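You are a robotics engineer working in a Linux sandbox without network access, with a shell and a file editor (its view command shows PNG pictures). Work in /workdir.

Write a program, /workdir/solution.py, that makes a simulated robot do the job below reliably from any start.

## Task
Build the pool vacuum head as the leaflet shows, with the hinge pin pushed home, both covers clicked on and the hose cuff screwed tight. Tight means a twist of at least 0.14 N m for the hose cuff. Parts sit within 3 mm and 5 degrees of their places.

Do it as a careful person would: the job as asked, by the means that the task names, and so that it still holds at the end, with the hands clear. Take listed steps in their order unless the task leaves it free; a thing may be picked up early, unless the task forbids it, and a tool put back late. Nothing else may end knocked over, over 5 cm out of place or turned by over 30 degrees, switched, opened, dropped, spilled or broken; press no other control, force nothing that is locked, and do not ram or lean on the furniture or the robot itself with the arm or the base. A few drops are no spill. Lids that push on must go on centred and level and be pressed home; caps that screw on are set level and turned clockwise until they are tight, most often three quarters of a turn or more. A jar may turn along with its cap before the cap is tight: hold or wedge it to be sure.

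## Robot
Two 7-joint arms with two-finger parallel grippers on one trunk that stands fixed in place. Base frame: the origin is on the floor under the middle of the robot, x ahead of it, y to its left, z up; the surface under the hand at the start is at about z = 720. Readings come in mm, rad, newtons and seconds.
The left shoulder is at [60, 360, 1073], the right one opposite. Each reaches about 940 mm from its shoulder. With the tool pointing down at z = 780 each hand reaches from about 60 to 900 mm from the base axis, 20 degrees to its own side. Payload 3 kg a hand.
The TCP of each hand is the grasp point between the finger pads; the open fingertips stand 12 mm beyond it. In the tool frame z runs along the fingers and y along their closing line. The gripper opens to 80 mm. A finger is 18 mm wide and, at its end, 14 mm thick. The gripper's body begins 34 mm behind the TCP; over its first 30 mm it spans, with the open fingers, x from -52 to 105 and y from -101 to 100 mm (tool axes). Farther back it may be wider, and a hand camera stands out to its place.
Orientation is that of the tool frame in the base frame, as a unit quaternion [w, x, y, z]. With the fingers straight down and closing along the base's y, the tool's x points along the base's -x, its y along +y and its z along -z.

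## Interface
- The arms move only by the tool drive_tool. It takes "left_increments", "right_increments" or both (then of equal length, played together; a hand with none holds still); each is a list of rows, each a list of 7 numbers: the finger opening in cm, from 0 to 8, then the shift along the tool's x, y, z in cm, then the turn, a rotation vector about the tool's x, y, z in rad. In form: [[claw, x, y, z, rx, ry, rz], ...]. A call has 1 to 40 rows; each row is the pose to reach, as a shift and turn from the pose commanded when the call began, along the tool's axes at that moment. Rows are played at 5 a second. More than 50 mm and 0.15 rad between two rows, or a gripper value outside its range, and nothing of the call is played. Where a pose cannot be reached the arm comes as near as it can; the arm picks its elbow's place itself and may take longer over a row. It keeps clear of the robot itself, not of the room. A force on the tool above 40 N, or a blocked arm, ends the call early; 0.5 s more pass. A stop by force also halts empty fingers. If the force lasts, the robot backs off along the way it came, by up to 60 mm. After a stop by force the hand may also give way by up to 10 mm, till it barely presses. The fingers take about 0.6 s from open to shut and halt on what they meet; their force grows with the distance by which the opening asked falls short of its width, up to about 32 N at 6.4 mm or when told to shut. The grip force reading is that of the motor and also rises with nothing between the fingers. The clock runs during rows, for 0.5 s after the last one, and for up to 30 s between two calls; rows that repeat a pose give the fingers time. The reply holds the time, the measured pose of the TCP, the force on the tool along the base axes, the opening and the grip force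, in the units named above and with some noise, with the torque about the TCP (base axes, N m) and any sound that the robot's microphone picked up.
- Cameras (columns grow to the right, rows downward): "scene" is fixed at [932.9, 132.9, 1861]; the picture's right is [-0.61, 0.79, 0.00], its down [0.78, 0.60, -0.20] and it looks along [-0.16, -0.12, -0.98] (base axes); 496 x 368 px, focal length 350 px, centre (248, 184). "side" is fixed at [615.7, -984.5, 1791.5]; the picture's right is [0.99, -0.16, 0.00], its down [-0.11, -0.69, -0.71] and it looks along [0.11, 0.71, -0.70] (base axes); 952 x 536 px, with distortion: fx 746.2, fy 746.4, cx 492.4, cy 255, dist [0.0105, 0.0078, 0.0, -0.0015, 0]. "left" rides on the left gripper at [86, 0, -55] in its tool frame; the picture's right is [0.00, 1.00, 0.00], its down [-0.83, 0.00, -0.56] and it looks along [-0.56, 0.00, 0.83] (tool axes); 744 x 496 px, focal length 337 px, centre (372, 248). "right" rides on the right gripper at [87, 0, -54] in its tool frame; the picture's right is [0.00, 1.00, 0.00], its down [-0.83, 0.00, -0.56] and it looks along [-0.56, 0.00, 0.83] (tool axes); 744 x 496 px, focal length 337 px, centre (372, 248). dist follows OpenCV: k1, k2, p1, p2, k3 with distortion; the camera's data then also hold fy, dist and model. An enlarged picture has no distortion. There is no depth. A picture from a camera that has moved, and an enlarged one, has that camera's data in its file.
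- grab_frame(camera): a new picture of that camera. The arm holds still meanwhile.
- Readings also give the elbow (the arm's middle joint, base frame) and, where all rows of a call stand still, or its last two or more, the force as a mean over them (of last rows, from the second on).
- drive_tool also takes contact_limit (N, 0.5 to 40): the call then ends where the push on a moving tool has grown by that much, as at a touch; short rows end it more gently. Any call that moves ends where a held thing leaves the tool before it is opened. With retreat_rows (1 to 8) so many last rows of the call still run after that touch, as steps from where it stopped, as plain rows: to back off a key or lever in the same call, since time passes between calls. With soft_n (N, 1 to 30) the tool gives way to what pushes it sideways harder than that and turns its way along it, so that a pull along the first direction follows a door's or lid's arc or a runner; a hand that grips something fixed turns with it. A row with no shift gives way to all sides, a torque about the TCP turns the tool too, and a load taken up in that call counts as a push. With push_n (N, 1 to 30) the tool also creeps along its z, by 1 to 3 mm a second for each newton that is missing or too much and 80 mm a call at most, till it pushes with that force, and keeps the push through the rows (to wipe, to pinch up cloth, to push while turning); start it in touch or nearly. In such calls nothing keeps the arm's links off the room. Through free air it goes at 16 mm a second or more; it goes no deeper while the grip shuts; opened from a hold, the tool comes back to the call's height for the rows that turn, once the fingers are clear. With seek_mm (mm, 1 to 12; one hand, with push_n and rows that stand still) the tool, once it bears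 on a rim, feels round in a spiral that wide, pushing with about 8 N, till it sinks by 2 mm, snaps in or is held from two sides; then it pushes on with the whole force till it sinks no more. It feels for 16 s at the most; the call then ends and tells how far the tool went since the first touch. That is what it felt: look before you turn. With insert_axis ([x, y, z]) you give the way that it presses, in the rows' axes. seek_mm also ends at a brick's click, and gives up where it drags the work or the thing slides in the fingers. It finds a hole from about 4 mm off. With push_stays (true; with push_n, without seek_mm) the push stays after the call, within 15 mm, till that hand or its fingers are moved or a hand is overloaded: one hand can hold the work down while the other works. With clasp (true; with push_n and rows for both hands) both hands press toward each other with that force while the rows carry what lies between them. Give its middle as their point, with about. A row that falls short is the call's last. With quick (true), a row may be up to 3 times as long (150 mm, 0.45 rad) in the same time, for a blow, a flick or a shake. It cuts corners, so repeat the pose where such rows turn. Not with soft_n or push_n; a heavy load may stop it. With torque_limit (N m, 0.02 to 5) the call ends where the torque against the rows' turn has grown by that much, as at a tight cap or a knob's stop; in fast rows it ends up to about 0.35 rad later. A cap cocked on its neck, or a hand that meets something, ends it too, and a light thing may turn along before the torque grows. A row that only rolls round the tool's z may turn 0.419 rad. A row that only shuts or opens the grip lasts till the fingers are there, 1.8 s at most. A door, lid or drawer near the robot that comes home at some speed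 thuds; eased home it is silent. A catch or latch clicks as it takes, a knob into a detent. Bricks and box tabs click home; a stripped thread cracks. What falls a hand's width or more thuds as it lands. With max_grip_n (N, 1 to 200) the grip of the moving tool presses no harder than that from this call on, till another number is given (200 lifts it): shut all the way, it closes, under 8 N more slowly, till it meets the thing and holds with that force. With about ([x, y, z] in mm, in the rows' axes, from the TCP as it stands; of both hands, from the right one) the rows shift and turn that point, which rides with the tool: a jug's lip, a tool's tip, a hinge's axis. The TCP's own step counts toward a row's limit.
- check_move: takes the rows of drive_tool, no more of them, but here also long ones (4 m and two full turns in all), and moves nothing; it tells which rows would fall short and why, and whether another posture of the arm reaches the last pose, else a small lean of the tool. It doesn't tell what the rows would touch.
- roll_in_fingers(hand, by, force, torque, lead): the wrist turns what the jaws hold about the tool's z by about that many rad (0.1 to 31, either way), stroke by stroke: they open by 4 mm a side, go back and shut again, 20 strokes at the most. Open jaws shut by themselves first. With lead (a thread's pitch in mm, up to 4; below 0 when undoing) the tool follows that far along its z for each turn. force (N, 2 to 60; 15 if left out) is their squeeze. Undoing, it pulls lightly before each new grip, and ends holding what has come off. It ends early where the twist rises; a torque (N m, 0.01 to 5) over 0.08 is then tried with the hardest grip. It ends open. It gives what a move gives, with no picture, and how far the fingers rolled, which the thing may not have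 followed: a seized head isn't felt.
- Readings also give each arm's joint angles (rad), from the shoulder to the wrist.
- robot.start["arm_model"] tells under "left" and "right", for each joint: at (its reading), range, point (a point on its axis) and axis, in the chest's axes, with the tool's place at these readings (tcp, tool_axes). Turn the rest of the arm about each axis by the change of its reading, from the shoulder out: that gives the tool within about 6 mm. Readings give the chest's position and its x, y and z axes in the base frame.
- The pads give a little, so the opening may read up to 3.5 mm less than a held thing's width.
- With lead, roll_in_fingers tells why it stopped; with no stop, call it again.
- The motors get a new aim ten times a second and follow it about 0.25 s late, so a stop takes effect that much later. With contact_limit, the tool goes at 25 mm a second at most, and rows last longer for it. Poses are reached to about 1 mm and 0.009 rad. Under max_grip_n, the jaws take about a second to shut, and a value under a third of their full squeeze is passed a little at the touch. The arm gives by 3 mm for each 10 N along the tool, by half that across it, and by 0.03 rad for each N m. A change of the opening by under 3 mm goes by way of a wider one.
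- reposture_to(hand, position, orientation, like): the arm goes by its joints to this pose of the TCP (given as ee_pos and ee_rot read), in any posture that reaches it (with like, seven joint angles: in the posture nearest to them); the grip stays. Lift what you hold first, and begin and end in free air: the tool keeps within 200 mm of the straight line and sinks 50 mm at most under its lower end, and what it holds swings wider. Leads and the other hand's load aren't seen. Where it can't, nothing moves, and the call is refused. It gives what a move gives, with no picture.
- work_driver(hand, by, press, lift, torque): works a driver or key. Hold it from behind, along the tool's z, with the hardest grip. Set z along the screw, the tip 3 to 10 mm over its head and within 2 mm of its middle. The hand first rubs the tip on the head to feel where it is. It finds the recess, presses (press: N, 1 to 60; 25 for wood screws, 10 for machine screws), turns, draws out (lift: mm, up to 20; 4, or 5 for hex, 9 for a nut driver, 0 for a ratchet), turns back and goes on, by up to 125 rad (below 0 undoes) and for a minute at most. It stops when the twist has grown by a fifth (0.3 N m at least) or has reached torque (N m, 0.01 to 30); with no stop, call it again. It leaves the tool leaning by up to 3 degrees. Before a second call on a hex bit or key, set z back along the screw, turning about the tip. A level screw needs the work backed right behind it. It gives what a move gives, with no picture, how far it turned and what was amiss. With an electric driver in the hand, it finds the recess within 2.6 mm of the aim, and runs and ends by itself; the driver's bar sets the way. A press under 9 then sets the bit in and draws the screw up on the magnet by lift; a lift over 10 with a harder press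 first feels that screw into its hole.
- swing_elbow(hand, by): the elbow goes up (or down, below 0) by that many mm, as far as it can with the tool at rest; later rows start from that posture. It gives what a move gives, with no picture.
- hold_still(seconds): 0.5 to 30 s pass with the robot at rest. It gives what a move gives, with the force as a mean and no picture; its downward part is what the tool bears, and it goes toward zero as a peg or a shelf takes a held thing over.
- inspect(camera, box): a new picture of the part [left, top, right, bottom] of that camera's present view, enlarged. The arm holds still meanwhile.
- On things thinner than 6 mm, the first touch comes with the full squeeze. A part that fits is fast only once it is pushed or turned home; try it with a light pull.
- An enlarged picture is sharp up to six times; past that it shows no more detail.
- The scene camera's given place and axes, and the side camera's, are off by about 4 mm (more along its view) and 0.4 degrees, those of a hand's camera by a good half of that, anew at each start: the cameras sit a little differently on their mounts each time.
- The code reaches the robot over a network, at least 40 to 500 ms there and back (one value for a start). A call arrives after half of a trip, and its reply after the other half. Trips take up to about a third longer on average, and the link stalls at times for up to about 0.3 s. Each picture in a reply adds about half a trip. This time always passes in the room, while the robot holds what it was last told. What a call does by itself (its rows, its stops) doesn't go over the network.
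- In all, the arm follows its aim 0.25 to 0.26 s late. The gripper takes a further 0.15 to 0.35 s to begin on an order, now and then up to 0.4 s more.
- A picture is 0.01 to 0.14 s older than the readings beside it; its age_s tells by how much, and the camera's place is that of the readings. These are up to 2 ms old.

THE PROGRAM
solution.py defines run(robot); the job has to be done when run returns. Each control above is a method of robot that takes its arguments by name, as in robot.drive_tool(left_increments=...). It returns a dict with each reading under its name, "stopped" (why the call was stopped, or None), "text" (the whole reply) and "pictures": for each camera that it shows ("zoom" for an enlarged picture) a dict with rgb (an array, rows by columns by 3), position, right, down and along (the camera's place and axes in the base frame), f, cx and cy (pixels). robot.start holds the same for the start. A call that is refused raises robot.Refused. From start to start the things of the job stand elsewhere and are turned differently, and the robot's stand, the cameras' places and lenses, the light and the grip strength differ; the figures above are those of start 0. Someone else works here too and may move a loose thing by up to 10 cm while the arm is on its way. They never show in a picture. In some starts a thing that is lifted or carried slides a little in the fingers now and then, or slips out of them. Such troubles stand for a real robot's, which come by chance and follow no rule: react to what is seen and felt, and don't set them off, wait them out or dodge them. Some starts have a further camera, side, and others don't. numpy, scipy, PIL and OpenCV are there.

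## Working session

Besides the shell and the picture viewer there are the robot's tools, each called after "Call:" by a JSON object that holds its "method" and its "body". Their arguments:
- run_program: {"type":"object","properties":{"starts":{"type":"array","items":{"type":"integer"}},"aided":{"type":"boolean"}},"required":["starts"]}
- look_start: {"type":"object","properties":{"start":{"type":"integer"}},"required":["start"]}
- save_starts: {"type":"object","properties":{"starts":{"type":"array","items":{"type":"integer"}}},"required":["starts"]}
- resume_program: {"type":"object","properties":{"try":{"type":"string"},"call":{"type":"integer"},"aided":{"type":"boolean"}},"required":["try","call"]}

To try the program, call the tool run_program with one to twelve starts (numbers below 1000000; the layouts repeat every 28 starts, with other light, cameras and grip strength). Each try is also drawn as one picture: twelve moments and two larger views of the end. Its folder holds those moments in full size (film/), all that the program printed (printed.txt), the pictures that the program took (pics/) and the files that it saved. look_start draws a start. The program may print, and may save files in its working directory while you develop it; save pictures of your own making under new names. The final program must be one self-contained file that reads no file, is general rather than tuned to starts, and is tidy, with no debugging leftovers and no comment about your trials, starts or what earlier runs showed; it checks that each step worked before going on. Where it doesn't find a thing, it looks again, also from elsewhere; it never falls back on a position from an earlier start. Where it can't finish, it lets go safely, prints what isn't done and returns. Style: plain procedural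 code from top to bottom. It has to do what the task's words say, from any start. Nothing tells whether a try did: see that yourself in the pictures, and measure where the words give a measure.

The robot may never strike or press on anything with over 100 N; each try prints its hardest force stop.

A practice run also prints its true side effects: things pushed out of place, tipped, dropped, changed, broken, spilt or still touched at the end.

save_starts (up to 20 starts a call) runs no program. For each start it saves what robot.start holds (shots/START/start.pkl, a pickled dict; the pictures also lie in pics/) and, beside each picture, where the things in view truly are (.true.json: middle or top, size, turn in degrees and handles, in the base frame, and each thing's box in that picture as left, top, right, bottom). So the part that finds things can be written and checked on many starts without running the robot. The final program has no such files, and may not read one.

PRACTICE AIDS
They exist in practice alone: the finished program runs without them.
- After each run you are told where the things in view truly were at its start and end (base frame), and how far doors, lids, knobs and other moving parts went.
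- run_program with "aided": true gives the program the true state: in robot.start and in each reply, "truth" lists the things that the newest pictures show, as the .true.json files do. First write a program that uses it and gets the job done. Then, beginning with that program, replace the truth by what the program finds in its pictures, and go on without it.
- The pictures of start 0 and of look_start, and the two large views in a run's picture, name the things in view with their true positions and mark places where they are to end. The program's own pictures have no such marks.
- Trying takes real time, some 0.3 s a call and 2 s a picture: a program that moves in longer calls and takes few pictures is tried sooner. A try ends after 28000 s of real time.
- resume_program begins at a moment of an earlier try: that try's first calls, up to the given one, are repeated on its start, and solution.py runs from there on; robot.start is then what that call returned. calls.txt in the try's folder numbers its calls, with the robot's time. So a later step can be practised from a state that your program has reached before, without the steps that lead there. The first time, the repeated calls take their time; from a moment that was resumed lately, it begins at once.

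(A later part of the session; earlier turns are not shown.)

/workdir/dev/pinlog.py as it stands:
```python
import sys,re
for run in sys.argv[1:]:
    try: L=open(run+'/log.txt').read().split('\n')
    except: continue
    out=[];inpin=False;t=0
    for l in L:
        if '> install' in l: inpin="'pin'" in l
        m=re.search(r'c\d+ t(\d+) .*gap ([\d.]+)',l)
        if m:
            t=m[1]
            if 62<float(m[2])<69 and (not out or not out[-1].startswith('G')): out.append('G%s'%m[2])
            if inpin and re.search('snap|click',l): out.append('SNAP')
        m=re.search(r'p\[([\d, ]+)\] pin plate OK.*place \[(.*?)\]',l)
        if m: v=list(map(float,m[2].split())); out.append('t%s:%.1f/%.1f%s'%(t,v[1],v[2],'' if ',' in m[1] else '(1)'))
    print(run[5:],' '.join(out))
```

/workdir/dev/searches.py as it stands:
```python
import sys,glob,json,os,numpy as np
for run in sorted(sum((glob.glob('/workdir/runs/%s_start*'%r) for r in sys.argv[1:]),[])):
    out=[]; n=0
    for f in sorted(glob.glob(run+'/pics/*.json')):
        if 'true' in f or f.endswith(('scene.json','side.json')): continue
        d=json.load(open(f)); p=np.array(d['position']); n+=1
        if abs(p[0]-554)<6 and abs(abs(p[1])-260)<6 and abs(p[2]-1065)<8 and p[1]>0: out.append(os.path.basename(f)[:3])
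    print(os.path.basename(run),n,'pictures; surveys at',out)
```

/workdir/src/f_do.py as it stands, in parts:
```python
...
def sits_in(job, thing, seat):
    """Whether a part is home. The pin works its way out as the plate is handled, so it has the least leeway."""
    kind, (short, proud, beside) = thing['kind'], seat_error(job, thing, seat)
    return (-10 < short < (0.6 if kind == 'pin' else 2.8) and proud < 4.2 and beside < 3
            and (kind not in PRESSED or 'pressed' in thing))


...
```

```bash
cd /workdir && python dev/pinlog.py runs/054*; n=$(grep -n "install ('pin'" runs/054_start2134/log.txt | tail -1 | cut -d: -f1); sed -n "$n,\$p" runs/054_start2134/log.txt | sed 's/^ *//; s/ true_err.*//' | cut -c1-150; for r in runs/054*; do n=$(grep -n "install ('pin'" $r/log.txt | tail -1 | cut -d: -f1); sed -n "$n,\$p" $r/log.txt | grep "contact_limit\|gap 6[34]" | sed 's/^ *//'; done
```

```text
054_start2068 t145:-19.3/45.8(1) G64.3 t377:-19.2/45.7 G62.7 t476:-19.4/45.7 t539:-19.4/45.6 t753:-20.3/45.8 G64.3 t794:-19.1/46.1
054_start2083 t287:-19.4/45.7(1) G64.1 t495:-18.9/45.9 G62.6 t660:-19.2/45.7 G62.6 t760:-19.2/45.6 t814:-19.1/45.7 t1062:-19.6/45.6
054_start2132 t160:-19.6/45.6(1) G64.0 t371:-19.5/45.9 G62.4 t494:-19.9/45.9 G64.3 t752:-20.1/45.9 G63.9 t797:-19.3/46.2
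054_start2134 t139:-19.5/46.4(1) G64.3 t428:-19.5/45.9 t636:-20.3/45.8 G63.9 t678:-19.3/45.9
> install ('pin', (0, -19, 46.2), 0, 'real 808 s')
> shift_plate 
> grasp 
plan plate [667.3  -4.8 753.7] left cost 1.3 grip [  0.  -10.6 -51.2   0.    0.    0. ]
c370 t641 r 17 [450.2, -423.4, 1002.1] gap 70.5 F [-1.4, 0.9, 1.1] Tz 0.01   
c371 t645 l 17 [662.8, -13.2, 872.6] gap 78.3 F [0.0, 0.1, -0.3] Tz -0.04   
p[113] plate table OK share 0.78* col 0.96 moved [ 0.2 -0.1 -0.  -0.   0.1 -0.1] 
c373 t647 l 4 [668.7, -18.3, 801.3] gap 78.3 F [-0.7, -0.3, -0.1] Tz 0.0   
p[114] plate table OK share 0.82* col 0.96 moved [-0.3 -0.   0.   0.  -0.   0.2] 
c375 t649 l 3 [667.3, -16.7, 799.7] gap 78.3 F [-0.2, 0.1, 0.5] Tz 0.0   
c376 t651 l 3 [666.6, -16.3, 770.6] gap 78.3 F [-0.7, -0.1, -0.6] Tz 0.01 {'contact_limit': 5}  
c377 t657 l 4 [666.7, -15.9, 771.1] gap 63.9 F [-0.1, 0.5, -0.4] Tz -0.28   
< grasp True
c378 t659 l 4 [666.8, -16.0, 770.1] gap 79.0 F [0.2, 0.3, 0.6] Tz -0.02   
c379 t660 l 6 [668.8, -15.0, 814.2] gap 79.0 F [-0.8, -0.2, 0.1] Tz -0.01   
p[115] plate table OK share 0.80* col 0.98 moved [ 0.1 -0.3 -0.1  0.   0.   0.2] 
< shift_plate True
< install None
> inspect 
c381 t665 l 17 [445.7, 420.1, 1002.2] gap 79.0 F [0.5, 0.0, 0.2] Tz 0.01   
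c382 reposture_to {'hand': 'right', 'position': [450.2, -423.7, 1002.2], 'orientation': [-0.001, -0.004, 1.0, 0.002], 'like': [0.113, -0.009, 0.12, 2.
c383 t671 r 16 [651.9, 4.8, 918.9] gap 70.5 F [-0.2, -0.9, -0.4] Tz -0.05   
c385 t674 r 13 [647.7, -14.6, 920.7] gap 70.5 F [0.1, 0.0, 0.0] Tz 0.0   
c387 t678 r 13 [672.0, -27.0, 920.3] gap 70.5 F [0.0, -0.2, -0.7] Tz -0.01   
p[116, 117, 118] plate table OK share 0.70* col 0.95 moved [ 0.4  0.2 -0.1  0.  -0.  -0.4] 
p[116, 117, 118] cuff plate OK share 0.86* col 1.00 moved [ 0.  -0.2 -0.1  0.1 -0.  -0. ] place [-52.   -0.1  30.5]
p[116, 117, 118] cover plate OK share 0.66* col 0.99 moved [-0.3 -0.2  0.   0.   0.   0.2] place [-0.3 99.9 32.7]
p[116, 117, 118] cover plate OK share 0.73* col 0.98 moved [ 0.4 -0.  -0.3 -0.1 -0.1  0.3] place [   0.1 -100.    32.7]
p[116, 117, 118] handle plate OK share 0.81* col 1.00 moved [-0.   0.  -0.1 -0.  -0.1  0.3] place [-0.3  0.1 46.2]
p[116, 117, 118] pin plate OK share 0.76* col 0.96 moved [ 0.2 -0.3 -0.3  0.2 -0.   0.1] place [  0.2 -19.3  45.9]
< inspect None
c389 t683 r 17 [447.9, -421.4, 999.8] gap 70.5 F [-1.0, -0.3, -0.6] Tz 0.03   
c435 t768 l 3 [660.3, -21.2, 771.1] gap 78.8 F [0.6, -0.1, -0.9] Tz 0.02 {'contact_limit': 5}  
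c436 t774 l 4 [660.2, -21.3, 771.2] gap 64.3 F [-0.8, -0.1, -0.8] Tz -0.01   
c144 t304 l 3 [657.0, 55.9, 770.6] gap 78.1 F [-0.3, -0.4, 0.9] Tz -0.02 {'contact_limit': 5}  
c145 t310 l 4 [657.1, 55.9, 770.8] gap 64.1 F [0.9, 0.6, 0.1] Tz -0.08   
c146 t315 l 19 [662.4, -21.2, 770.8] gap 64.1 F [1.4, -1.0, 1.6] Tz -0.05 {'contact_limit': 12}  
c156 t336 r 3 [851.8, -377.9, 765.1] gap 34.1 F [-0.1, 0.5, 0.2] Tz 0.04 {'contact_limit': 5}  
c161 t348 r 3 [718.8, 88.8, 793.3] gap 19.1 F [0.2, -0.2, 0.0] Tz 0.01 {'contact_limit': 4}  
c163 t351 r 3 [718.8, 88.8, 793.3] gap 19.1 F [0.1, -0.4, -0.4] Tz 0.02 {'contact_limit': 4}  
c164 t353 r 14 [718.4, 91.0, 789.6] gap 19.1 F [0.1, 0.5, 0.6] Tz 0.0 {'contact_limit': 4} STOP  the force on the tool changed by as muc 
c168 t358 r 3 [719.2, 88.2, 793.2] gap 19.1 F [-1.0, -0.3, -1.6] Tz 0.01 {'contact_limit': 4}  
c169 t361 r 14 [717.6, 89.2, 765.6] gap 19.1 F [0.2, 0.4, 0.4] Tz 0.01 {'contact_limit': 4}  
c180 t381 r 3 [852.6, -318.4, 764.4] gap 34.2 F [-0.3, 0.4, 0.7] Tz 0.01 {'contact_limit': 5}  
c185 t392 r 3 [714.8, -115.3, 793.3] gap 19.4 F [0.2, 0.9, -1.1] Tz 0.0 {'contact_limit': 4}  
c187 t394 r 3 [714.1, -114.4, 793.2] gap 19.4 F [0.2, -0.1, -0.7] Tz -0.01 {'contact_limit': 4}  
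c188 t398 r 14 [714.6, -113.1, 764.1] gap 19.4 F [2.2, -0.1, 0.8] Tz 0.0 {'contact_limit': 4}  
c199 t416 r 3 [862.3, -259.7, 766.0] gap 34.4 F [0.0, -0.2, 0.4] Tz 0.0 {'contact_limit': 5}  
c204 t429 r 3 [608.5, 88.4, 793.6] gap 19.2 F [0.1, 0.3, -0.2] Tz -0.05 {'contact_limit': 4}  
c206 t431 r 3 [607.6, 89.4, 793.1] gap 19.2 F [0.3, 0.3, -0.3] Tz -0.01 {'contact_limit': 4}  
c207 t433 r 13 [607.4, 90.6, 788.3] gap 19.2 F [0.5, 0.0, 0.0] Tz 0.03 {'contact_limit': 4} STOP  the force on the tool changed by as muc 
c211 t438 r 3 [607.2, 90.0, 792.9] gap 19.2 F [0.2, 0.0, -0.8] Tz -0.03 {'contact_limit': 4}  
c212 t441 r 13 [606.3, 89.5, 765.2] gap 19.2 F [1.4, -0.4, -1.6] Tz 0.03 {'contact_limit': 4}  
c223 t460 r 3 [866.8, -197.9, 762.5] gap 34.6 F [-0.9, 0.4, 1.1] Tz 0.0 {'contact_limit': 5} STOP  the force on the tool changed by as muc 
c246 t510 r 3 [867.3, -198.2, 763.2] gap 34.6 F [0.1, -0.2, 0.0] Tz -0.01 {'contact_limit': 5}  
c251 t521 r 3 [603.8, -110.6, 790.6] gap 19.3 F [-0.2, 0.2, 0.6] Tz 0.0 {'contact_limit': 4}  
c253 t523 r 3 [602.3, -110.2, 792.6] gap 19.3 F [-0.7, 0.0, -0.7] Tz 0.01 {'contact_limit': 4}  
c254 t527 r 14 [601.8, -110.4, 766.4] gap 19.3 F [1.7, -0.5, -1.1] Tz -0.05 {'contact_limit': 4}  
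c266 t550 l 3 [684.2, 279.7, 736.4] gap 34.3 F [0.7, -0.3, 0.9] Tz -0.01 {'contact_limit': 5}  
c271 t561 l 3 [656.6, -142.2, 760.8] gap 19.4 F [0.2, -1.4, -1.8] Tz -0.03 {'contact_limit': 4}  
c273 t564 l 3 [656.6, -142.4, 761.3] gap 19.4 F [-0.2, -0.3, -1.3] Tz 0.0 {'contact_limit': 4}  
c274 t565 l 5 [656.6, -141.7, 755.9] gap 19.4 F [0.7, -0.6, -0.5] Tz -0.02 {'contact_limit': 4} STOP  the force on the tool changed by as muc 
c285 t586 l 3 [654.8, 468.1, 737.3] gap 69.8 F [-0.4, 0.1, -0.6] Tz 0.0 {'contact_limit': 5}  
c290 t598 l 3 [655.8, -81.6, 763.0] gap 55.7 F [0.4, 0.1, -1.6] Tz -0.02 {'contact_limit': 4}  
c292 t600 l 3 [657.5, -81.5, 761.5] gap 55.7 F [-0.2, -0.4, -0.3] Tz -0.03 {'contact_limit': 4}  
c293 t602 l 5 [656.9, -82.4, 756.4] gap 55.7 F [0.6, -2.2, 0.2] Tz 0.03 {'contact_limit': 4}  
c304 t620 l 3 [604.1, 310.6, 736.5] gap 69.6 F [0.1, -0.6, -0.6] Tz 0.0 {'contact_limit': 5}  
c309 t631 l 3 [659.9, 58.4, 760.3] gap 55.5 F [0.4, -0.8, -1.4] Tz 0.02 {'contact_limit': 4}  
c311 t633 l 3 [659.9, 58.4, 759.8] gap 55.5 F [0.2, -0.3, -0.9] Tz 0.0 {'contact_limit': 4}  
c312 t635 l 5 [660.6, 58.0, 755.7] gap 55.5 F [0.1, -0.1, 0.0] Tz -0.02 {'contact_limit': 4} STOP  the force on the tool changed by as muc 
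c331 t679 l 3 [659.5, 55.5, 755.6] gap 69.6 F [0.3, 1.1, -0.9] Tz 0.0 {'contact_limit': 5}  
c336 t689 l 3 [659.3, 62.9, 762.5] gap 55.6 F [1.0, -0.5, -1.8] Tz 0.02 {'contact_limit': 4}  
c338 t691 l 3 [659.8, 62.5, 762.3] gap 55.6 F [-0.5, 0.1, -0.4] Tz 0.04 {'contact_limit': 4}  
c339 t693 l 5 [659.7, 62.0, 761.1] gap 55.6 F [-0.6, -0.2, -1.7] Tz -0.02 {'contact_limit': 4} STOP  the force on the tool changed by as muc 
c343 t697 l 3 [659.7, 59.5, 762.4] gap 55.6 F [0.1, -0.7, -0.6] Tz 0.0 {'contact_limit': 4}  
c344 t699 l 5 [659.7, 59.4, 755.5] gap 55.6 F [0.2, -0.4, -0.9] Tz -0.02 {'contact_limit': 4}  
c355 t718 l 3 [633.6, 360.4, 735.5] gap 33.5 F [-0.4, 1.2, -1.2] Tz -0.01 {'contact_limit': 5}  
c360 t729 l 3 [662.4, 119.7, 760.8] gap 19.8 F [0.0, -0.4, -1.6] Tz -0.01 {'contact_limit': 4}  
c362 t731 l 3 [663.2, 120.0, 757.0] gap 19.8 F [1.1, 0.5, -1.7] Tz -0.03 {'contact_limit': 4}  
c364 t733 l 3 [662.7, 120.3, 756.8] gap 19.8 F [0.7, 0.4, -1.6] Tz 0.02 {'contact_limit': 4}  
c365 t735 l 5 [662.7, 119.8, 752.5] gap 19.8 F [-0.4, -0.8, -0.1] Tz -0.02 {'contact_limit': 4} STOP  the force on the tool changed by as muc 
c406 t831 l 3 [849.7, 303.4, 739.6] gap 28.2 F [-1.2, -0.1, 0.3] Tz 0.01 {'contact_limit': 5}  
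c411 t843 l 3 [659.9, -110.0, 788.3] gap 13.6 F [0.2, 0.0, -0.3] Tz 0.03 {'contact_limit': 4}  
c413 t845 l 3 [659.9, -109.9, 788.3] gap 13.6 F [0.6, -0.4, -0.8] Tz -0.01 {'contact_limit': 4}  
c414 t849 l 11 [660.8, -111.3, 771.7] gap 13.6 F [-1.1, -3.5, 3.8] Tz 0.07 {'contact_limit': 10}  ['heard: snap']
c425 t869 l 3 [878.2, 418.7, 741.4] gap 28.1 F [0.0, 0.1, 0.5] Tz -0.01 {'contact_limit': 5}  
c430 t880 l 3 [659.0, 89.2, 789.6] gap 13.5 F [0.2, -0.4, 0.0] Tz 0.0 {'contact_limit': 4}  
c432 t883 l 3 [660.0, 88.7, 788.2] gap 13.5 F [0.4, 0.4, -0.6] Tz -0.01 {'contact_limit': 4}  
c433 t886 l 11 [660.2, 89.0, 773.6] gap 13.5 F [-0.8, 0.4, -0.4] Tz -0.04 {'contact_limit': 10} STOP  the force on the tool changed by as muc ['heard: snap']
c445 t908 r 3 [693.6, -236.2, 760.0] gap 51.6 F [0.1, 0.7, -0.1] Tz -0.03 {'contact_limit': 5}  
c450 t920 r 3 [607.1, -11.6, 807.4] gap 37.2 F [0.8, 0.2, 0.5] Tz 0.01 {'contact_limit': 4}  
c452 t922 r 3 [606.6, -10.8, 807.1] gap 37.2 F [0.7, -0.3, -0.8] Tz -0.03 {'contact_limit': 4}  
c453 t924 r 7 [605.9, -10.9, 797.9] gap 37.2 F [0.5, 0.2, -0.4] Tz 0.0 {'contact_limit': 4} STOP  the force on the tool changed by as muc 
c462 t944 l 3 [608.4, -8.3, 797.0] gap 49.7 F [-0.1, -0.3, 0.0] Tz 0.0 {'contact_limit': 5}  
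c469 t965 l 3 [613.1, -6.0, 796.7] gap 50.5 F [1.0, 0.5, -0.2] Tz 0.01 {'contact_limit': 5}  
c476 t986 l 3 [614.1, -6.6, 797.6] gap 49.6 F [-0.2, -0.2, -0.1] Tz 0.01 {'contact_limit': 5}  
c483 t1007 l 3 [614.2, -6.0, 797.7] gap 49.7 F [0.2, -0.8, 0.4] Tz 0.0 {'contact_limit': 5}  
c490 t1028 l 3 [614.5, -6.2, 796.7] gap 50.5 F [0.1, 0.0, -0.6] Tz 0.0 {'contact_limit': 5}  
c405 t771 l 3 [661.1, -18.7, 770.9] gap 79.4 F [-0.6, -0.1, 0.4] Tz 0.0 {'contact_limit': 5}  
c406 t777 l 4 [661.1, -18.7, 771.2] gap 63.9 F [-0.5, 0.7, 0.0] Tz -0.08   
c376 t651 l 3 [666.6, -16.3, 770.6] gap 78.3 F [-0.7, -0.1, -0.6] Tz 0.01 {'contact_limit': 5}  
c377 t657 l 4 [666.7, -15.9, 771.1] gap 63.9 F [-0.1, 0.5, -0.4] Tz -0.28   
```

```bash
cd /workdir && sed -i "s/(0.6 if kind == 'pin' else 2.8)/(0.9 if kind == 'pin' else 2.8)/" src/f_do.py && cat src/[a-y]_*.py > solution.py && cp solution.py dev/solution_055.py && cp -r src dev/src_055 && awk 'length>120' solution.py | wc -l && diff dev/solution_053.py solution.py
```

```text
0
310c310
<     'pinned plate': grips((0, -10.6, 46.2), 64.8, (3, 7), range(-40, 41, 10), [LEVEL, turn(Z, 180)]),
---
>     'pinned plate': grips((0, -10.6, 46.2), 64.8, (5, 8), range(-40, 41, 10), [LEVEL, turn(Z, 180)]),
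1213a1214,1215
>     if job['tight']:   # the finished head stays where it is
>         return [pose_of(job, job['plate'])]
1382c1384,1385
<     drive(job, hand, [raised(pose, 3) for pose in path] + path[-1:] * 3, contact_limit=12)
---
>     if len(path) > 3:
>         drive(job, hand, [raised(pose, 3) for pose in path] + path[-1:] * 3, contact_limit=12)
1440,1441c1443,1446
<     short, proud, beside = seat_error(job, thing, seat)
<     return -10 < short < 2.8 and proud < 4.2 and beside < 3 and (thing['kind'] not in PRESSED or 'pressed' in thing)
---
>     """Whether a part is home. The pin works its way out as the plate is handled, so it has the least leeway."""
>     kind, (short, proud, beside) = thing['kind'], seat_error(job, thing, seat)
>     return (-10 < short < (0.9 if kind == 'pin' else 2.8) and proud < 4.2 and beside < 3
>             and (kind not in PRESSED or 'pressed' in thing))
```

Call:
{"method": "run_program", "body": {"starts": [2135,2136,2137,2138,2139,2140,2141,2142,2143,2144,2145,2146]}}

```text
start 2135: the program ran to its end; ended at 850 s after 463 calls; force stops 0; side effects: none; picture: runs/055_start2135/film.png
truly, at the start (base frame, mm): vacuum head plate middle [789.0, 45.0, 749.0], turned -102.0 degrees; pole handle middle [671.0, -185.0, 733.0], turned -83.0 degrees; hinge pin middle [669.0, -314.0, 730.0], turned -82.0 degrees; vacuum head wheel middle [821.0, -225.0, 748.0], turned -87.0 degrees; ballast weight middle [616.0, 428.0, 728.0], turned -102.0 degrees; vacuum head wheel middle [824.0, -285.0, 748.0], turned -87.0 degrees; ballast weight middle [650.0, 383.0, 728.0], turned -80.0 degrees; vacuum head wheel middle [825.0, -345.0, 748.0], turned -87.0 degrees; ballast weight middle [613.0, 311.0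, 728.0], turned -88.0 degrees; vacuum head wheel middle [830.0, -405.0, 748.0], turned -87.0 degrees; ballast weight middle [608.0, 219.0, 728.0], turned -92.0 degrees; wheel cover middle [802.0, 460.0, 730.0], turned -105.0 degrees; wheel cover middle [803.0, 305.0, 730.0], turned -108.0 degrees; hose cuff middle [746.0, -320.0, 748.0], turned -125.0 degrees; slotted lateral middle [766.0, -691.0, 734.0], turned -89.0 degrees; slotted lateral middle [751.0, -618.0, 734.0], turned -92.0 degrees
truly, at the end (base frame, mm): vacuum head plate middle [662.0, -11.0, 749.0], turned -93.0 degrees; pole handle middle [721.0, -13.0, 766.0], turned -92.0 degrees; hinge pin middle [661.0, -25.0, 766.0], turned -93.0 degrees; vacuum head wheel middle [602.0, -108.0, 743.0], turned -93.0 degrees; ballast weight middle [655.0, -141.0, 742.0], turned -93.0 degrees; vacuum head wheel middle [612.0, 92.0, 743.0], turned -93.0 degrees; ballast weight middle [668.0, 120.0, 742.0], turned -93.0 degrees; vacuum head wheel middle [722.0, 87.0, 743.0], turned -93.0 degrees; ballast weight middle [665.0, 59.0, 742.0], turned -93.0 degrees; vacuum head wheel middle [712.0, -113.0, 743.0], turned -94.0 degrees; ballast weight middle [658.0, -79.0, 742.0], turned -93.0 degrees; wheel cover middle [657.0, -111.0, 763.0], turned -93.0 degrees; wheel cover middle [667.0, 89.0, 763.0], turned -93.0 degrees; hose cuff middle [610.0, -8.0, 778.0], turned 82.0 degrees; slotted lateral middle [761.0, -552.0, 734.0], turned -87.0 degrees; slotted lateral middle [751.0, -618.0, 734.0], turned -92.0 degrees

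start 2136: the program ran to its end; ended at 782 s after 416 calls; force stops 0; side effects: none; picture: runs/055_start2136/film.png
truly, at the start (base frame, mm): vacuum head plate middle [768.0, 62.0, 749.0], turned -97.0 degrees; pole handle middle [668.0, -167.0, 733.0], turned -108.0 degrees; hinge pin middle [613.0, -274.0, 730.0], turned -69.0 degrees; vacuum head wheel middle [835.0, -205.0, 748.0], turned -92.0 degrees; ballast weight middle [663.0, 480.0, 728.0], turned -119.0 degrees; vacuum head wheel middle [833.0, -265.0, 748.0], turned -92.0 degrees; ballast weight middle [621.0, 414.0, 728.0], turned -113.0 degrees; vacuum head wheel middle [828.0, -324.0, 748.0], turned -92.0 degrees; ballast weight middle [624.0, 339.0, 728.0], turned -91.0 degrees; vacuum head wheel middle [828.0, -385.0, 748.0], turned -92.0 degrees; ballast weight middle [603.0, 199.0, 728.0], turned -100.0 degrees; wheel cover middle [838.0, 461.0, 730.0], turned -98.0 degrees; wheel cover middle [785.0, 309.0, 730.0], turned -102.0 degrees; hose cuff middle [719.0, -256.0, 748.0], turned -111.0 degrees; wheel rest middle [831.0, -295.0, 725.0], turned -92.0 degrees
truly, at the end (base frame, mm): vacuum head plate middle [658.0, -40.0, 749.0], turned -88.0 degrees; pole handle middle [717.0, -39.0, 766.0], turned -88.0 degrees; hinge pin middle [659.0, -54.0, 766.0], turned -88.0 degrees; vacuum head wheel middle [600.0, 57.0, 743.0], turned -88.0 degrees; ballast weight middle [662.0, -171.0, 742.0], turned -88.0 degrees; vacuum head wheel middle [606.0, -143.0, 743.0], turned -88.0 degrees; ballast weight middle [655.0, 28.0, 742.0], turned -88.0 degrees; vacuum head wheel middle [717.0, -138.0, 743.0], turned -88.0 degrees; ballast weight middle [654.0, 91.0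, 742.0], turned -88.0 degrees; vacuum head wheel middle [710.0, 61.0, 743.0], turned -88.0 degrees; ballast weight middle [661.0, -109.0, 742.0], turned -89.0 degrees; wheel cover middle [661.0, -140.0, 763.0], turned -88.0 degrees; wheel cover middle [655.0, 60.0, 763.0], turned -88.0 degrees; hose cuff middle [606.0, -42.0, 778.0], turned 86.0 degrees; slotted lateral middle [761.0, -552.0, 734.0], turned -87.0 degrees; slotted lateral middle [751.0, -618.0, 734.0], turned -92.0 degrees

start 2137: the program ran to its end; ended at 964 s after 507 calls; force stops 0; side effects: none; picture: runs/055_start2137/film.png
truly, at the start (base frame, mm): vacuum head plate middle [748.0, 43.0, 749.0], turned -82.0 degrees; pole handle middle [691.0, -192.0, 733.0], turned -95.0 degrees; hinge pin middle [609.0, -297.0, 730.0], turned -67.0 degrees; vacuum head wheel middle [814.0, -224.0, 748.0], turned -69.0 degrees; ballast weight middle [667.0, 434.0, 728.0], turned -79.0 degrees; vacuum head wheel middle [835.0, -281.0, 748.0], turned -69.0 degrees; ballast weight middle [672.0, 359.0, 728.0], turned -88.0 degrees; vacuum head wheel middle [854.0, -337.0, 748.0], turned -69.0 degrees; ballast weight middle [608.0, 301.0, 728.0], turned -83.0 degrees; vacuum head wheel middle [878.0, -393.0, 748.0], turned -69.0 degrees; ballast weight middle [621.0, 233.0, 728.0], turned -95.0 degrees; wheel cover middle [860.0, 428.0, 730.0], turned -93.0 degrees; wheel cover middle [842.0, 296.0, 730.0], turned -91.0 degrees; hose cuff middle [699.0, -287.0, 748.0], turned -57.0 degrees
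truly, at the end (base frame, mm): vacuum head plate middle [656.0, -17.0, 749.0], turned -89.0 degrees; pole handle middle [714.0, -16.0, 766.0], turned -89.0 degrees; hinge pin middle [656.0, -31.0, 766.0], turned -89.0 degrees; vacuum head wheel middle [603.0, -119.0, 743.0], turned -89.0 degrees; ballast weight middle [655.0, 52.0, 742.0], turned -88.0 degrees; vacuum head wheel middle [599.0, 80.0, 743.0], turned -89.0 degrees; ballast weight middle [660.0, -148.0, 742.0], turned -89.0 degrees; vacuum head wheel middle [709.0, 83.0, 743.0], turned -89.0 degrees; ballast weight middle [658.0, -87.0, 742.0], turned -89.0 degrees; vacuum head wheel middle [713.0, -116.0, 743.0], turned -89.0 degrees; ballast weight middle [653.0, 113.0, 742.0], turned -89.0 degrees; wheel cover middle [653.0, 83.0, 763.0], turned -89.0 degrees; wheel cover middle [658.0, -117.0, 763.0], turned -89.0 degrees; hose cuff middle [604.0, -18.0, 778.0], turned 154.0 degrees; slotted lateral middle [761.0, -552.0, 734.0], turned -87.0 degrees; slotted lateral middle [751.0, -618.0, 734.0], turned -92.0 degrees

start 2138: the program ran to its end; ended at 816 s after 424 calls; force stops 0; side effects: none; picture: runs/055_start2138/film.png
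truly, at the start (base frame, mm): vacuum head plate middle [792.0, 67.0, 749.0], turned -82.0 degrees; pole handle middle [687.0, -140.0, 733.0], turned -91.0 degrees; hinge pin middle [701.0, -324.0, 730.0], turned -93.0 degrees; vacuum head wheel middle [813.0, -193.0, 748.0], turned -74.0 degrees; ballast weight middle [649.0, 441.0, 728.0], turned -91.0 degrees; vacuum head wheel middle [829.0, -251.0, 748.0], turned -74.0 degrees; ballast weight middle [626.0, 378.0, 728.0], turned -73.0 degrees; vacuum head wheel middle [843.0, -309.0, 748.0], turned -74.0 degrees; ballast weight middle [613.0, 206.0, 728.0], turned -78.0 degrees; vacuum head wheel middle [862.0, -366.0, 748.0], turned -74.0 degrees; ballast weight middle [626.0, 271.0, 728.0], turned -120.0 degrees; wheel cover middle [815.0, 456.0, 730.0], turned -106.0 degrees; wheel cover middle [804.0, 309.0, 730.0], turned -97.0 degrees; hose cuff middle [667.0, -195.0, 748.0], turned -88.0 degrees; wheel rest middle [836.0, -280.0, 725.0], turned -74.0 degrees
truly, at the end (base frame, mm): vacuum head plate middle [660.0, -12.0, 749.0], turned -95.0 degrees; pole handle middle [719.0, -16.0, 766.0], turned -94.0 degrees; hinge pin middle [659.0, -26.0, 766.0], turned -94.0 degrees; vacuum head wheel middle [613.0, 93.0, 743.0], turned -95.0 degrees; ballast weight middle [665.0, 57.0, 742.0], turned -95.0 degrees; vacuum head wheel middle [707.0, -115.0, 743.0], turned -94.0 degrees; vacuum head wheel middle [722.0, 84.0, 743.0], turned -95.0 degrees; ballast weight middle [655.0, -80.0, 742.0], turned -95.0 degrees; vacuum head wheel middle [598.0, -108.0, 743.0], turned -95.0 degrees; ballast weight middle [650.0, -143.0, 742.0], turned -94.0 degrees; wheel cover middle [652.0, -112.0, 763.0], turned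 -94.0 degrees; wheel cover middle [668.0, 88.0, 763.0], turned -94.0 degrees; hose cuff middle [608.0, -8.0, 778.0], turned 101.0 degrees; slotted lateral middle [761.0, -552.0, 734.0], turned -87.0 degrees; slotted lateral middle [751.0, -618.0, 734.0], turned -92.0 degrees

start 2139: the program ran to its end; ended at 765 s after 376 calls; force stops 0; side effects: none; picture: runs/055_start2139/film.png
truly, at the start (base frame, mm): vacuum head plate middle [772.0, 46.0, 749.0], turned -85.0 degrees; pole handle middle [651.0, -157.0, 733.0], turned -98.0 degrees; hinge pin middle [599.0, -253.0, 730.0], turned -86.0 degrees; vacuum head wheel middle [873.0, -199.0, 748.0], turned -97.0 degrees; ballast weight middle [653.0, 471.0, 728.0], turned -59.0 degrees; vacuum head wheel middle [866.0, -259.0, 748.0], turned -97.0 degrees; ballast weight middle [631.0, 360.0, 728.0], turned -80.0 degrees; vacuum head wheel middle [856.0, -318.0, 748.0], turned -97.0 degrees; ballast weight middle [604.0, 312.0, 728.0], turned -77.0 degrees; vacuum head wheel middle [851.0, -378.0, 748.0], turned -97.0 degrees; ballast weight middle [683.0, 280.0, 728.0], turned -132.0 degrees; wheel cover middle [810.0, 436.0, 730.0], turned -82.0 degrees; wheel cover middle [846.0, 302.0, 730.0], turned -80.0 degrees; hose cuff middle [694.0, -236.0, 748.0], turned -97.0 degrees; wheel rest middle [861.0, -289.0, 725.0], turned -97.0 degrees
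truly, at the end (base frame, mm): vacuum head plate middle [662.0, -9.0, 749.0], turned -92.0 degrees; pole handle middle [720.0, -11.0, 766.0], turned -93.0 degrees; hinge pin middle [661.0, -22.0, 766.0], turned -93.0 degrees; vacuum head wheel middle [603.0, -106.0, 743.0], turned -92.0 degrees; ballast weight middle [659.0, -77.0, 742.0], turned -92.0 degrees; vacuum head wheel middle [611.0, 93.0, 743.0], turned -92.0 degrees; ballast weight middle [666.0, 123.0, 742.0], turned -92.0 degrees; vacuum head wheel middle [713.0, -110.0, 743.0], turned -93.0 degrees; ballast weight middle [665.0, 61.0, 742.0], turned -92.0 degrees; vacuum head wheel middle [721.0, 90.0, 743.0], turned -92.0 degrees; ballast weight middle [657.0, -139.0, 742.0], turned -92.0 degrees; wheel cover middle [658.0, -109.0, 763.0], turned -92.0 degrees; wheel cover middle [665.0, 91.0, 763.0], turned -92.0 degrees; hose cuff middle [610.0, -7.0, 778.0], turned 96.0 degrees; slotted lateral middle [761.0, -552.0, 734.0], turned -87.0 degrees; slotted lateral middle [751.0, -618.0, 734.0], turned -92.0 degrees

start 2140: the program ran to its end; ended at 638 s after 372 calls; force stops 0; side effects: none; picture: runs/055_start2140/film.png
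truly, at the start (base frame, mm): vacuum head plate middle [749.0, 60.0, 749.0], turned -88.0 degrees; pole handle middle [652.0, -154.0, 733.0], turned -88.0 degrees; hinge pin middle [658.0, -306.0, 730.0], turned -67.0 degrees; vacuum head wheel middle [841.0, -212.0, 748.0], turned -71.0 degrees; ballast weight middle [682.0, 470.0, 728.0], turned -92.0 degrees; vacuum head wheel middle [861.0, -268.0, 748.0], turned -71.0 degrees; ballast weight middle [647.0, 402.0, 728.0], turned -120.0 degrees; vacuum head wheel middle [879.0, -326.0, 748.0], turned -71.0 degrees; ballast weight middle [634.0, 312.0, 728.0], turned -81.0 degrees; vacuum head wheel middle [901.0, -381.0, 748.0], turned -71.0 degrees; ballast weight middle [643.0, 260.0, 728.0], turned -102.0 degrees; wheel cover middle [828.0, 450.0, 730.0], turned -96.0 degrees; wheel cover middle [846.0, 311.0, 730.0], turned -95.0 degrees; hose cuff middle [712.0, -214.0, 748.0], turned -74.0 degrees; slotted lateral middle [751.0, -618.0, 734.0], turned -92.0 degrees; slotted lateral middle [766.0, -691.0, 734.0], turned -89.0 degrees
truly, at the end (base frame, mm): vacuum head plate middle [661.0, -1.0, 749.0], turned -88.0 degrees; pole handle middle [719.0, 0.0, 766.0], turned -88.0 degrees; hinge pin middle [661.0, -15.0, 766.0], turned -87.0 degrees; vacuum head wheel middle [713.0, 102.0, 743.0], turned -88.0 degrees; ballast weight middle [658.0, 69.0, 742.0], turned -88.0 degrees; vacuum head wheel middle [719.0, -98.0, 743.0], turned -88.0 degrees; ballast weight middle [664.0, -132.0, 742.0], turned -88.0 degrees; vacuum head wheel middle [602.0, 97.0, 743.0], turned -89.0 degrees; ballast weight middle [662.0, -70.0, 742.0], turned -89.0 degrees; vacuum head wheel middle [608.0, -102.0, 743.0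], turned -88.0 degrees; ballast weight middle [656.0, 131.0, 742.0], turned -88.0 degrees; wheel cover middle [664.0, -101.0, 763.0], turned -88.0 degrees; wheel cover middle [658.0, 99.0, 763.0], turned -88.0 degrees; hose cuff middle [609.0, -2.0, 778.0], turned 123.0 degrees; slotted lateral middle [761.0, -552.0, 734.0], turned -87.0 degrees; slotted lateral middle [751.0, -618.0, 734.0], turned -92.0 degrees

start 2141: the program ran to its end; ended at 641 s after 381 calls; force stops 0; side effects: none; picture: runs/055_start2141/film.png
truly, at the start (base frame, mm): vacuum head plate middle [794.0, 43.0, 749.0], turned -77.0 degrees; pole handle middle [719.0, -212.0, 733.0], turned -90.0 degrees; hinge pin middle [614.0, -274.0, 730.0], turned -106.0 degrees; vacuum head wheel middle [908.0, -192.0, 748.0], turned -107.0 degrees; ballast weight middle [640.0, 477.0, 728.0], turned -93.0 degrees; vacuum head wheel middle [891.0, -249.0, 748.0], turned -107.0 degrees; ballast weight middle [659.0, 363.0, 728.0], turned -87.0 degrees; vacuum head wheel middle [871.0, -306.0, 748.0], turned -107.0 degrees; ballast weight middle [679.0, 301.0, 728.0], turned -86.0 degrees; vacuum head wheel middle [856.0, -364.0, 748.0], turned -107.0 degrees; ballast weight middle [619.0, 239.0, 728.0], turned -114.0 degrees; wheel cover middle [833.0, 442.0, 730.0], turned -104.0 degrees; wheel cover middle [845.0, 302.0, 730.0], turned -90.0 degrees; hose cuff middle [740.0, -316.0, 748.0], turned -91.0 degrees
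truly, at the end (base frame, mm): vacuum head plate middle [665.0, -8.0, 749.0], turned -88.0 degrees; pole handle middle [724.0, -6.0, 766.0], turned -88.0 degrees; hinge pin middle [665.0, -22.0, 766.0], turned -88.0 degrees; vacuum head wheel middle [614.0, -110.0, 743.0], turned -87.0 degrees; ballast weight middle [670.0, -139.0, 742.0], turned -88.0 degrees; vacuum head wheel middle [607.0, 89.0, 743.0], turned -88.0 degrees; ballast weight middle [660.0, 123.0, 742.0], turned -88.0 degrees; vacuum head wheel middle [724.0, -105.0, 743.0], turned -88.0 degrees; ballast weight middle [668.0, -78.0, 742.0], turned -88.0 degrees; vacuum head wheel middle [716.0, 93.0, 743.0], turned -88.0 degrees; ballast weight middle [662.0, 61.0, 742.0], turned -87.0 degrees; wheel cover middle [669.0, -108.0, 763.0], turned -88.0 degrees; wheel cover middle [661.0, 92.0, 763.0], turned -88.0 degrees; hose cuff middle [613.0, -10.0, 778.0], turned 122.0 degrees; slotted lateral middle [761.0, -552.0, 734.0], turned -87.0 degrees; slotted lateral middle [751.0, -618.0, 734.0], turned -92.0 degrees

start 2142: the program ran to its end; ended at 1063 s after 500 calls; force stops 0; side effects: none; picture: runs/055_start2142/film.png
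truly, at the start (base frame, mm): vacuum head plate middle [801.0, 50.0, 749.0], turned -97.0 degrees; pole handle middle [692.0, -164.0, 733.0], turned -74.0 degrees; hinge pin middle [586.0, -208.0, 730.0], turned -92.0 degrees; vacuum head wheel middle [815.0, -195.0, 748.0], turned -65.0 degrees; ballast weight middle [652.0, 472.0, 728.0], turned -97.0 degrees; vacuum head wheel middle [841.0, -249.0, 748.0], turned -65.0 degrees; ballast weight middle [684.0, 379.0, 728.0], turned -83.0 degrees; vacuum head wheel middle [864.0, -304.0, 748.0], turned -65.0 degrees; ballast weight middle [622.0, 208.0, 728.0], turned -104.0 degrees; vacuum head wheel middle [892.0, -357.0, 748.0], turned -65.0 degrees; ballast weight middle [644.0, 314.0, 728.0], turned -92.0 degrees; wheel cover middle [827.0, 445.0, 730.0], turned -80.0 degrees; wheel cover middle [856.0, 308.0, 730.0], turned -92.0 degrees; hose cuff middle [709.0, -254.0, 748.0], turned -74.0 degrees; wheel rest middle [853.0, -277.0, 725.0], turned -65.0 degrees; slotted lateral middle [761.0, -552.0, 734.0], turned -87.0 degrees
truly, at the end (base frame, mm): vacuum head plate middle [655.0, -14.0, 749.0], turned -96.0 degrees; pole handle middle [713.0, -19.0, 766.0], turned 84.0 degrees; hinge pin middle [653.0, -28.0, 766.0], turned -96.0 degrees; vacuum head wheel middle [610.0, 91.0, 743.0], turned -96.0 degrees; ballast weight middle [641.0, -143.0, 742.0], turned -96.0 degrees; vacuum head wheel middle [700.0, -119.0, 743.0], turned -96.0 degrees; ballast weight middle [648.0, -82.0, 742.0], turned -96.0 degrees; vacuum head wheel middle [721.0, 80.0, 743.0], turned -96.0 degrees; ballast weight middle [668.0, 116.0, 742.0], turned -96.0 degrees; vacuum head wheel middle [589.0, -108.0, 743.0],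 turned -96.0 degrees; ballast weight middle [661.0, 54.0, 742.0], turned -96.0 degrees; wheel cover middle [644.0, -113.0, 763.0], turned -96.0 degrees; wheel cover middle [665.0, 86.0, 763.0], turned -96.0 degrees; hose cuff middle [603.0, -8.0, 778.0], turned 115.0 degrees; slotted lateral middle [761.0, -552.0, 734.0], turned -87.0 degrees; slotted lateral middle [751.0, -618.0, 734.0], turned -92.0 degrees

start 2143: the program ran to its end; ended at 771 s after 411 calls; force stops 0; side effects: none; picture: runs/055_start2143/film.png
truly, at the start (base frame, mm): vacuum head plate middle [737.0, 30.0, 749.0], turned -92.0 degrees; pole handle middle [711.0, -186.0, 733.0], turned -112.0 degrees; hinge pin middle [617.0, -287.0, 730.0], turned -69.0 degrees; vacuum head wheel middle [855.0, -185.0, 748.0], turned -89.0 degrees; ballast weight middle [661.0, 447.0, 728.0], turned -82.0 degrees; vacuum head wheel middle [856.0, -245.0, 748.0], turned -89.0 degrees; ballast weight middle [675.0, 359.0, 728.0], turned -88.0 degrees; vacuum head wheel middle [855.0, -305.0, 748.0], turned -89.0 degrees; ballast weight middle [637.0, 306.0, 728.0], turned -89.0 degrees; vacuum head wheel middle [859.0, -365.0, 748.0], turned -89.0 degrees; ballast weight middle [663.0, 261.0, 728.0], turned -73.0 degrees; wheel cover middle [812.0, 418.0, 730.0], turned -97.0 degrees; wheel cover middle [823.0, 255.0, 730.0], turned -93.0 degrees; hose cuff middle [696.0, -324.0, 748.0], turned -74.0 degrees; wheel rest middle [856.0, -275.0, 725.0], turned -89.0 degrees; slotted lateral middle [761.0, -552.0, 734.0], turned -87.0 degrees
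truly, at the end (base frame, mm): vacuum head plate middle [660.0, -10.0, 749.0], turned -91.0 degrees; pole handle middle [718.0, -12.0, 766.0], turned -92.0 degrees; hinge pin middle [659.0, -24.0, 766.0], turned -92.0 degrees; vacuum head wheel middle [602.0, -109.0, 743.0], turned -92.0 degrees; ballast weight middle [657.0, -142.0, 742.0], turned -91.0 degrees; vacuum head wheel middle [607.0, 92.0, 743.0], turned -91.0 degrees; ballast weight middle [660.0, 59.0, 742.0], turned -91.0 degrees; vacuum head wheel middle [712.0, -111.0, 743.0], turned -92.0 degrees; ballast weight middle [663.0, 121.0, 742.0], turned -91.0 degrees; vacuum head wheel middle [717.0, 89.0, 743.0], turned -91.0 degrees; ballast weight middle [657.0, -79.0, 742.0], turned -91.0 degrees; wheel cover middle [657.0, -110.0, 763.0], turned -91.0 degrees; wheel cover middle [662.0, 90.0, 763.0], turned -91.0 degrees; hose cuff middle [608.0, -9.0, 778.0], turned 134.0 degrees; slotted lateral middle [761.0, -552.0, 734.0], turned -87.0 degrees; slotted lateral middle [751.0, -618.0, 734.0], turned -92.0 degrees

start 2144: the program ran to its end; ended at 880 s after 434 calls; force stops 0; side effects: none; picture: runs/055_start2144/film.png
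truly, at the start (base frame, mm): vacuum head plate middle [756.0, 45.0, 749.0], turned -103.0 degrees; pole handle middle [689.0, -181.0, 733.0], turned -80.0 degrees; hinge pin middle [620.0, -282.0, 730.0], turned -99.0 degrees; vacuum head wheel middle [930.0, -188.0, 748.0], turned -115.0 degrees; ballast weight middle [669.0, 487.0, 728.0], turned -121.0 degrees; vacuum head wheel middle [904.0, -243.0, 748.0], turned -115.0 degrees; ballast weight middle [646.0, 373.0, 728.0], turned -124.0 degrees; vacuum head wheel middle [877.0, -296.0, 748.0], turned -115.0 degrees; ballast weight middle [621.0, 305.0, 728.0], turned -83.0 degrees; vacuum head wheel middle [853.0, -351.0, 748.0], turned -115.0 degrees; ballast weight middle [681.0, 259.0, 728.0], turned -105.0 degrees; wheel cover middle [835.0, 452.0, 730.0], turned -83.0 degrees; wheel cover middle [828.0, 298.0, 730.0], turned -82.0 degrees; hose cuff middle [765.0, -286.0, 748.0], turned -97.0 degrees
truly, at the end (base frame, mm): vacuum head plate middle [658.0, -19.0, 749.0], turned -90.0 degrees; pole handle middle [717.0, -18.0, 766.0], turned -90.0 degrees; hinge pin middle [658.0, -32.0, 766.0], turned -90.0 degrees; vacuum head wheel middle [603.0, -118.0, 743.0], turned -90.0 degrees; ballast weight middle [658.0, -149.0, 742.0], turned -90.0 degrees; vacuum head wheel middle [604.0, 82.0, 743.0], turned -90.0 degrees; ballast weight middle [658.0, 50.0, 742.0], turned -90.0 degrees; vacuum head wheel middle [712.0, -118.0, 743.0], turned 90.0 degrees; ballast weight middle [658.0, -87.0, 742.0], turned -91.0 degrees; vacuum head wheel middle [714.0, 82.0, 743.0], turned -90.0 degrees; ballast weight middle [658.0, 113.0, 742.0], turned -90.0 degrees; wheel cover middle [659.0, 81.0, 763.0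], turned -90.0 degrees; wheel cover middle [658.0, -119.0, 763.0], turned -90.0 degrees; hose cuff middle [606.0, -18.0, 778.0], turned 113.0 degrees; slotted lateral middle [761.0, -552.0, 734.0], turned -87.0 degrees; slotted lateral middle [751.0, -618.0, 734.0], turned -92.0 degrees

start 2145: the program ran to its end; ended at 938 s after 507 calls; force stops 0; side effects: none; picture: runs/055_start2145/film.png
truly, at the start (base frame, mm): vacuum head plate middle [804.0, 26.0, 749.0], turned -90.0 degrees; pole handle middle [641.0, -179.0, 733.0], turned -89.0 degrees; hinge pin middle [608.0, -315.0, 730.0], turned -71.0 degrees; vacuum head wheel middle [836.0, -202.0, 748.0], turned -99.0 degrees; ballast weight middle [674.0, 479.0, 728.0], turned -97.0 degrees; vacuum head wheel middle [826.0, -262.0, 748.0], turned -99.0 degrees; ballast weight middle [629.0, 418.0, 728.0], turned -112.0 degrees; vacuum head wheel middle [814.0, -320.0, 748.0], turned -99.0 degrees; ballast weight middle [682.0, 334.0, 728.0], turned -71.0 degrees; vacuum head wheel middle [806.0, -380.0, 748.0], turned -99.0 degrees; ballast weight middle [648.0, 257.0, 728.0], turned -66.0 degrees; wheel cover middle [849.0, 453.0, 730.0], turned -91.0 degrees; wheel cover middle [829.0, 334.0, 730.0], turned -87.0 degrees; hose cuff middle [715.0, -255.0, 748.0], turned -71.0 degrees; wheel rest middle [820.0, -291.0, 725.0], turned -99.0 degrees
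truly, at the end (base frame, mm): vacuum head plate middle [663.0, -11.0, 749.0], turned -90.0 degrees; pole handle middle [722.0, -11.0, 766.0], turned -91.0 degrees; hinge pin middle [662.0, -25.0, 765.0], turned -90.0 degrees; vacuum head wheel middle [607.0, -110.0, 743.0], turned -90.0 degrees; ballast weight middle [663.0, 58.0, 742.0], turned -90.0 degrees; vacuum head wheel middle [608.0, 89.0, 743.0], turned -91.0 degrees; ballast weight middle [662.0, -142.0, 742.0], turned -90.0 degrees; vacuum head wheel middle [717.0, -111.0, 743.0], turned -89.0 degrees; ballast weight middle [663.0, 120.0, 742.0], turned -91.0 degrees; vacuum head wheel middle [718.0, 89.0, 743.0], turned -90.0 degrees; ballast weight middle [662.0, -80.0, 742.0], turned -90.0 degrees; wheel cover middle [663.0, 89.0, 763.0], turned -90.0 degrees; wheel cover middle [662.0, -111.0, 763.0], turned -90.0 degrees; hose cuff middle [611.0, -11.0, 778.0], turned 113.0 degrees; slotted lateral middle [761.0, -552.0, 734.0], turned -87.0 degrees; slotted lateral middle [751.0, -618.0, 734.0], turned -92.0 degrees

start 2146: the program ran to its end; ended at 642 s after 377 calls; force stops 0; side effects: none; picture: runs/055_start2146/film.png
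truly, at the start (base frame, mm): vacuum head plate middle [760.0, 64.0, 749.0], turned -82.0 degrees; pole handle middle [652.0, -194.0, 733.0], turned -98.0 degrees; hinge pin middle [648.0, -308.0, 730.0], turned -77.0 degrees; vacuum head wheel middle [828.0, -145.0, 748.0], turned -84.0 degrees; ballast weight middle [627.0, 474.0, 728.0], turned -111.0 degrees; vacuum head wheel middle [834.0, -205.0, 748.0], turned -84.0 degrees; ballast weight middle [625.0, 418.0, 728.0], turned -80.0 degrees; vacuum head wheel middle [837.0, -265.0, 748.0], turned -84.0 degrees; ballast weight middle [625.0, 362.0, 728.0], turned -68.0 degrees; vacuum head wheel middle [846.0, -324.0, 748.0], turned -84.0 degrees; ballast weight middle [653.0, 289.0, 728.0], turned -102.0 degrees; wheel cover middle [862.0, 432.0, 730.0], turned -87.0 degrees; wheel cover middle [835.0, 298.0, 730.0], turned -83.0 degrees; hose cuff middle [727.0, -271.0, 748.0], turned -63.0 degrees
truly, at the end (base frame, mm): vacuum head plate middle [661.0, -10.0, 749.0], turned -91.0 degrees; pole handle middle [719.0, -12.0, 766.0], turned -92.0 degrees; hinge pin middle [661.0, -24.0, 766.0], turned -91.0 degrees; vacuum head wheel middle [604.0, -109.0, 743.0], turned -91.0 degrees; ballast weight middle [658.0, -142.0, 742.0], turned -91.0 degrees; vacuum head wheel middle [608.0, 90.0, 743.0], turned -91.0 degrees; ballast weight middle [663.0, 121.0, 742.0], turned -92.0 degrees; vacuum head wheel middle [714.0, -111.0, 743.0], turned -91.0 degrees; ballast weight middle [660.0, -79.0, 742.0], turned -91.0 degrees; vacuum head wheel middle [718.0, 87.0, 743.0], turned -91.0 degrees; ballast weight middle [663.0, 58.0, 742.0], turned -91.0 degrees; wheel cover middle [663.0, 89.0, 763.0], turned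 -91.0 degrees; wheel cover middle [659.0, -110.0, 763.0], turned -91.0 degrees; hose cuff middle [609.0, -9.0, 778.0], turned 131.0 degrees; slotted lateral middle [761.0, -552.0, 734.0], turned -87.0 degrees; slotted lateral middle [751.0, -618.0, 734.0], turned -92.0 degrees
```

```bash
cd /workdir; wc -c runs/055_start*/printed.txt | tail -1; python dev/searches.py 055; python - <<'E'
import glob,cv2,numpy as np,os
def pics(r): return sorted(f for f in glob.glob(f'/workdir/runs/055_start{r}/pics/*.png') if f.endswith(('left.png','right.png')))
def tile(f):
    im=cv2.resize(cv2.imread(f)[20:400,110:630],(468,342),interpolation=cv2.INTER_AREA); cv2.putText(im,f.split('start')[1],(2,12),0,.45,(0,255,255),1); return im
def yellow(f):
    im=cv2.imread(f)[50:300,250:500].astype(int); return ((im[...,2]>130)&(im[...,0]<0.35*im[...,2])&(im[...,1]>0.6*im[...,2])).mean()
P=pics(2138); k=next(i for i,f in enumerate(P) if i>70 and yellow(f)>0.3)
rows=[P[k-3:k],pics(2142)[-3:],pics(2143)[-3:]]
cv2.imwrite('m1.png',np.vstack([np.hstack([tile(f) for f in r]) for r in rows]))
E
```

```text
0 total
055_start2135 144 pictures; surveys at ['002', '130', '367', '399']
055_start2136 128 pictures; surveys at ['003', '015', '289']
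055_start2137 163 pictures; surveys at ['002', '123', '264']
055_start2138 130 pictures; surveys at ['003', '115']
055_start2139 114 pictures; surveys at ['003']
055_start2140 117 pictures; surveys at ['002']
055_start2141 119 pictures; surveys at ['003']
055_start2142 149 pictures; surveys at ['002', '060']
055_start2143 129 pictures; surveys at ['003']
055_start2144 133 pictures; surveys at ['002']
055_start2145 160 pictures; surveys at ['002', '340', '444']
055_start2146 117 pictures; surveys at ['003']
```

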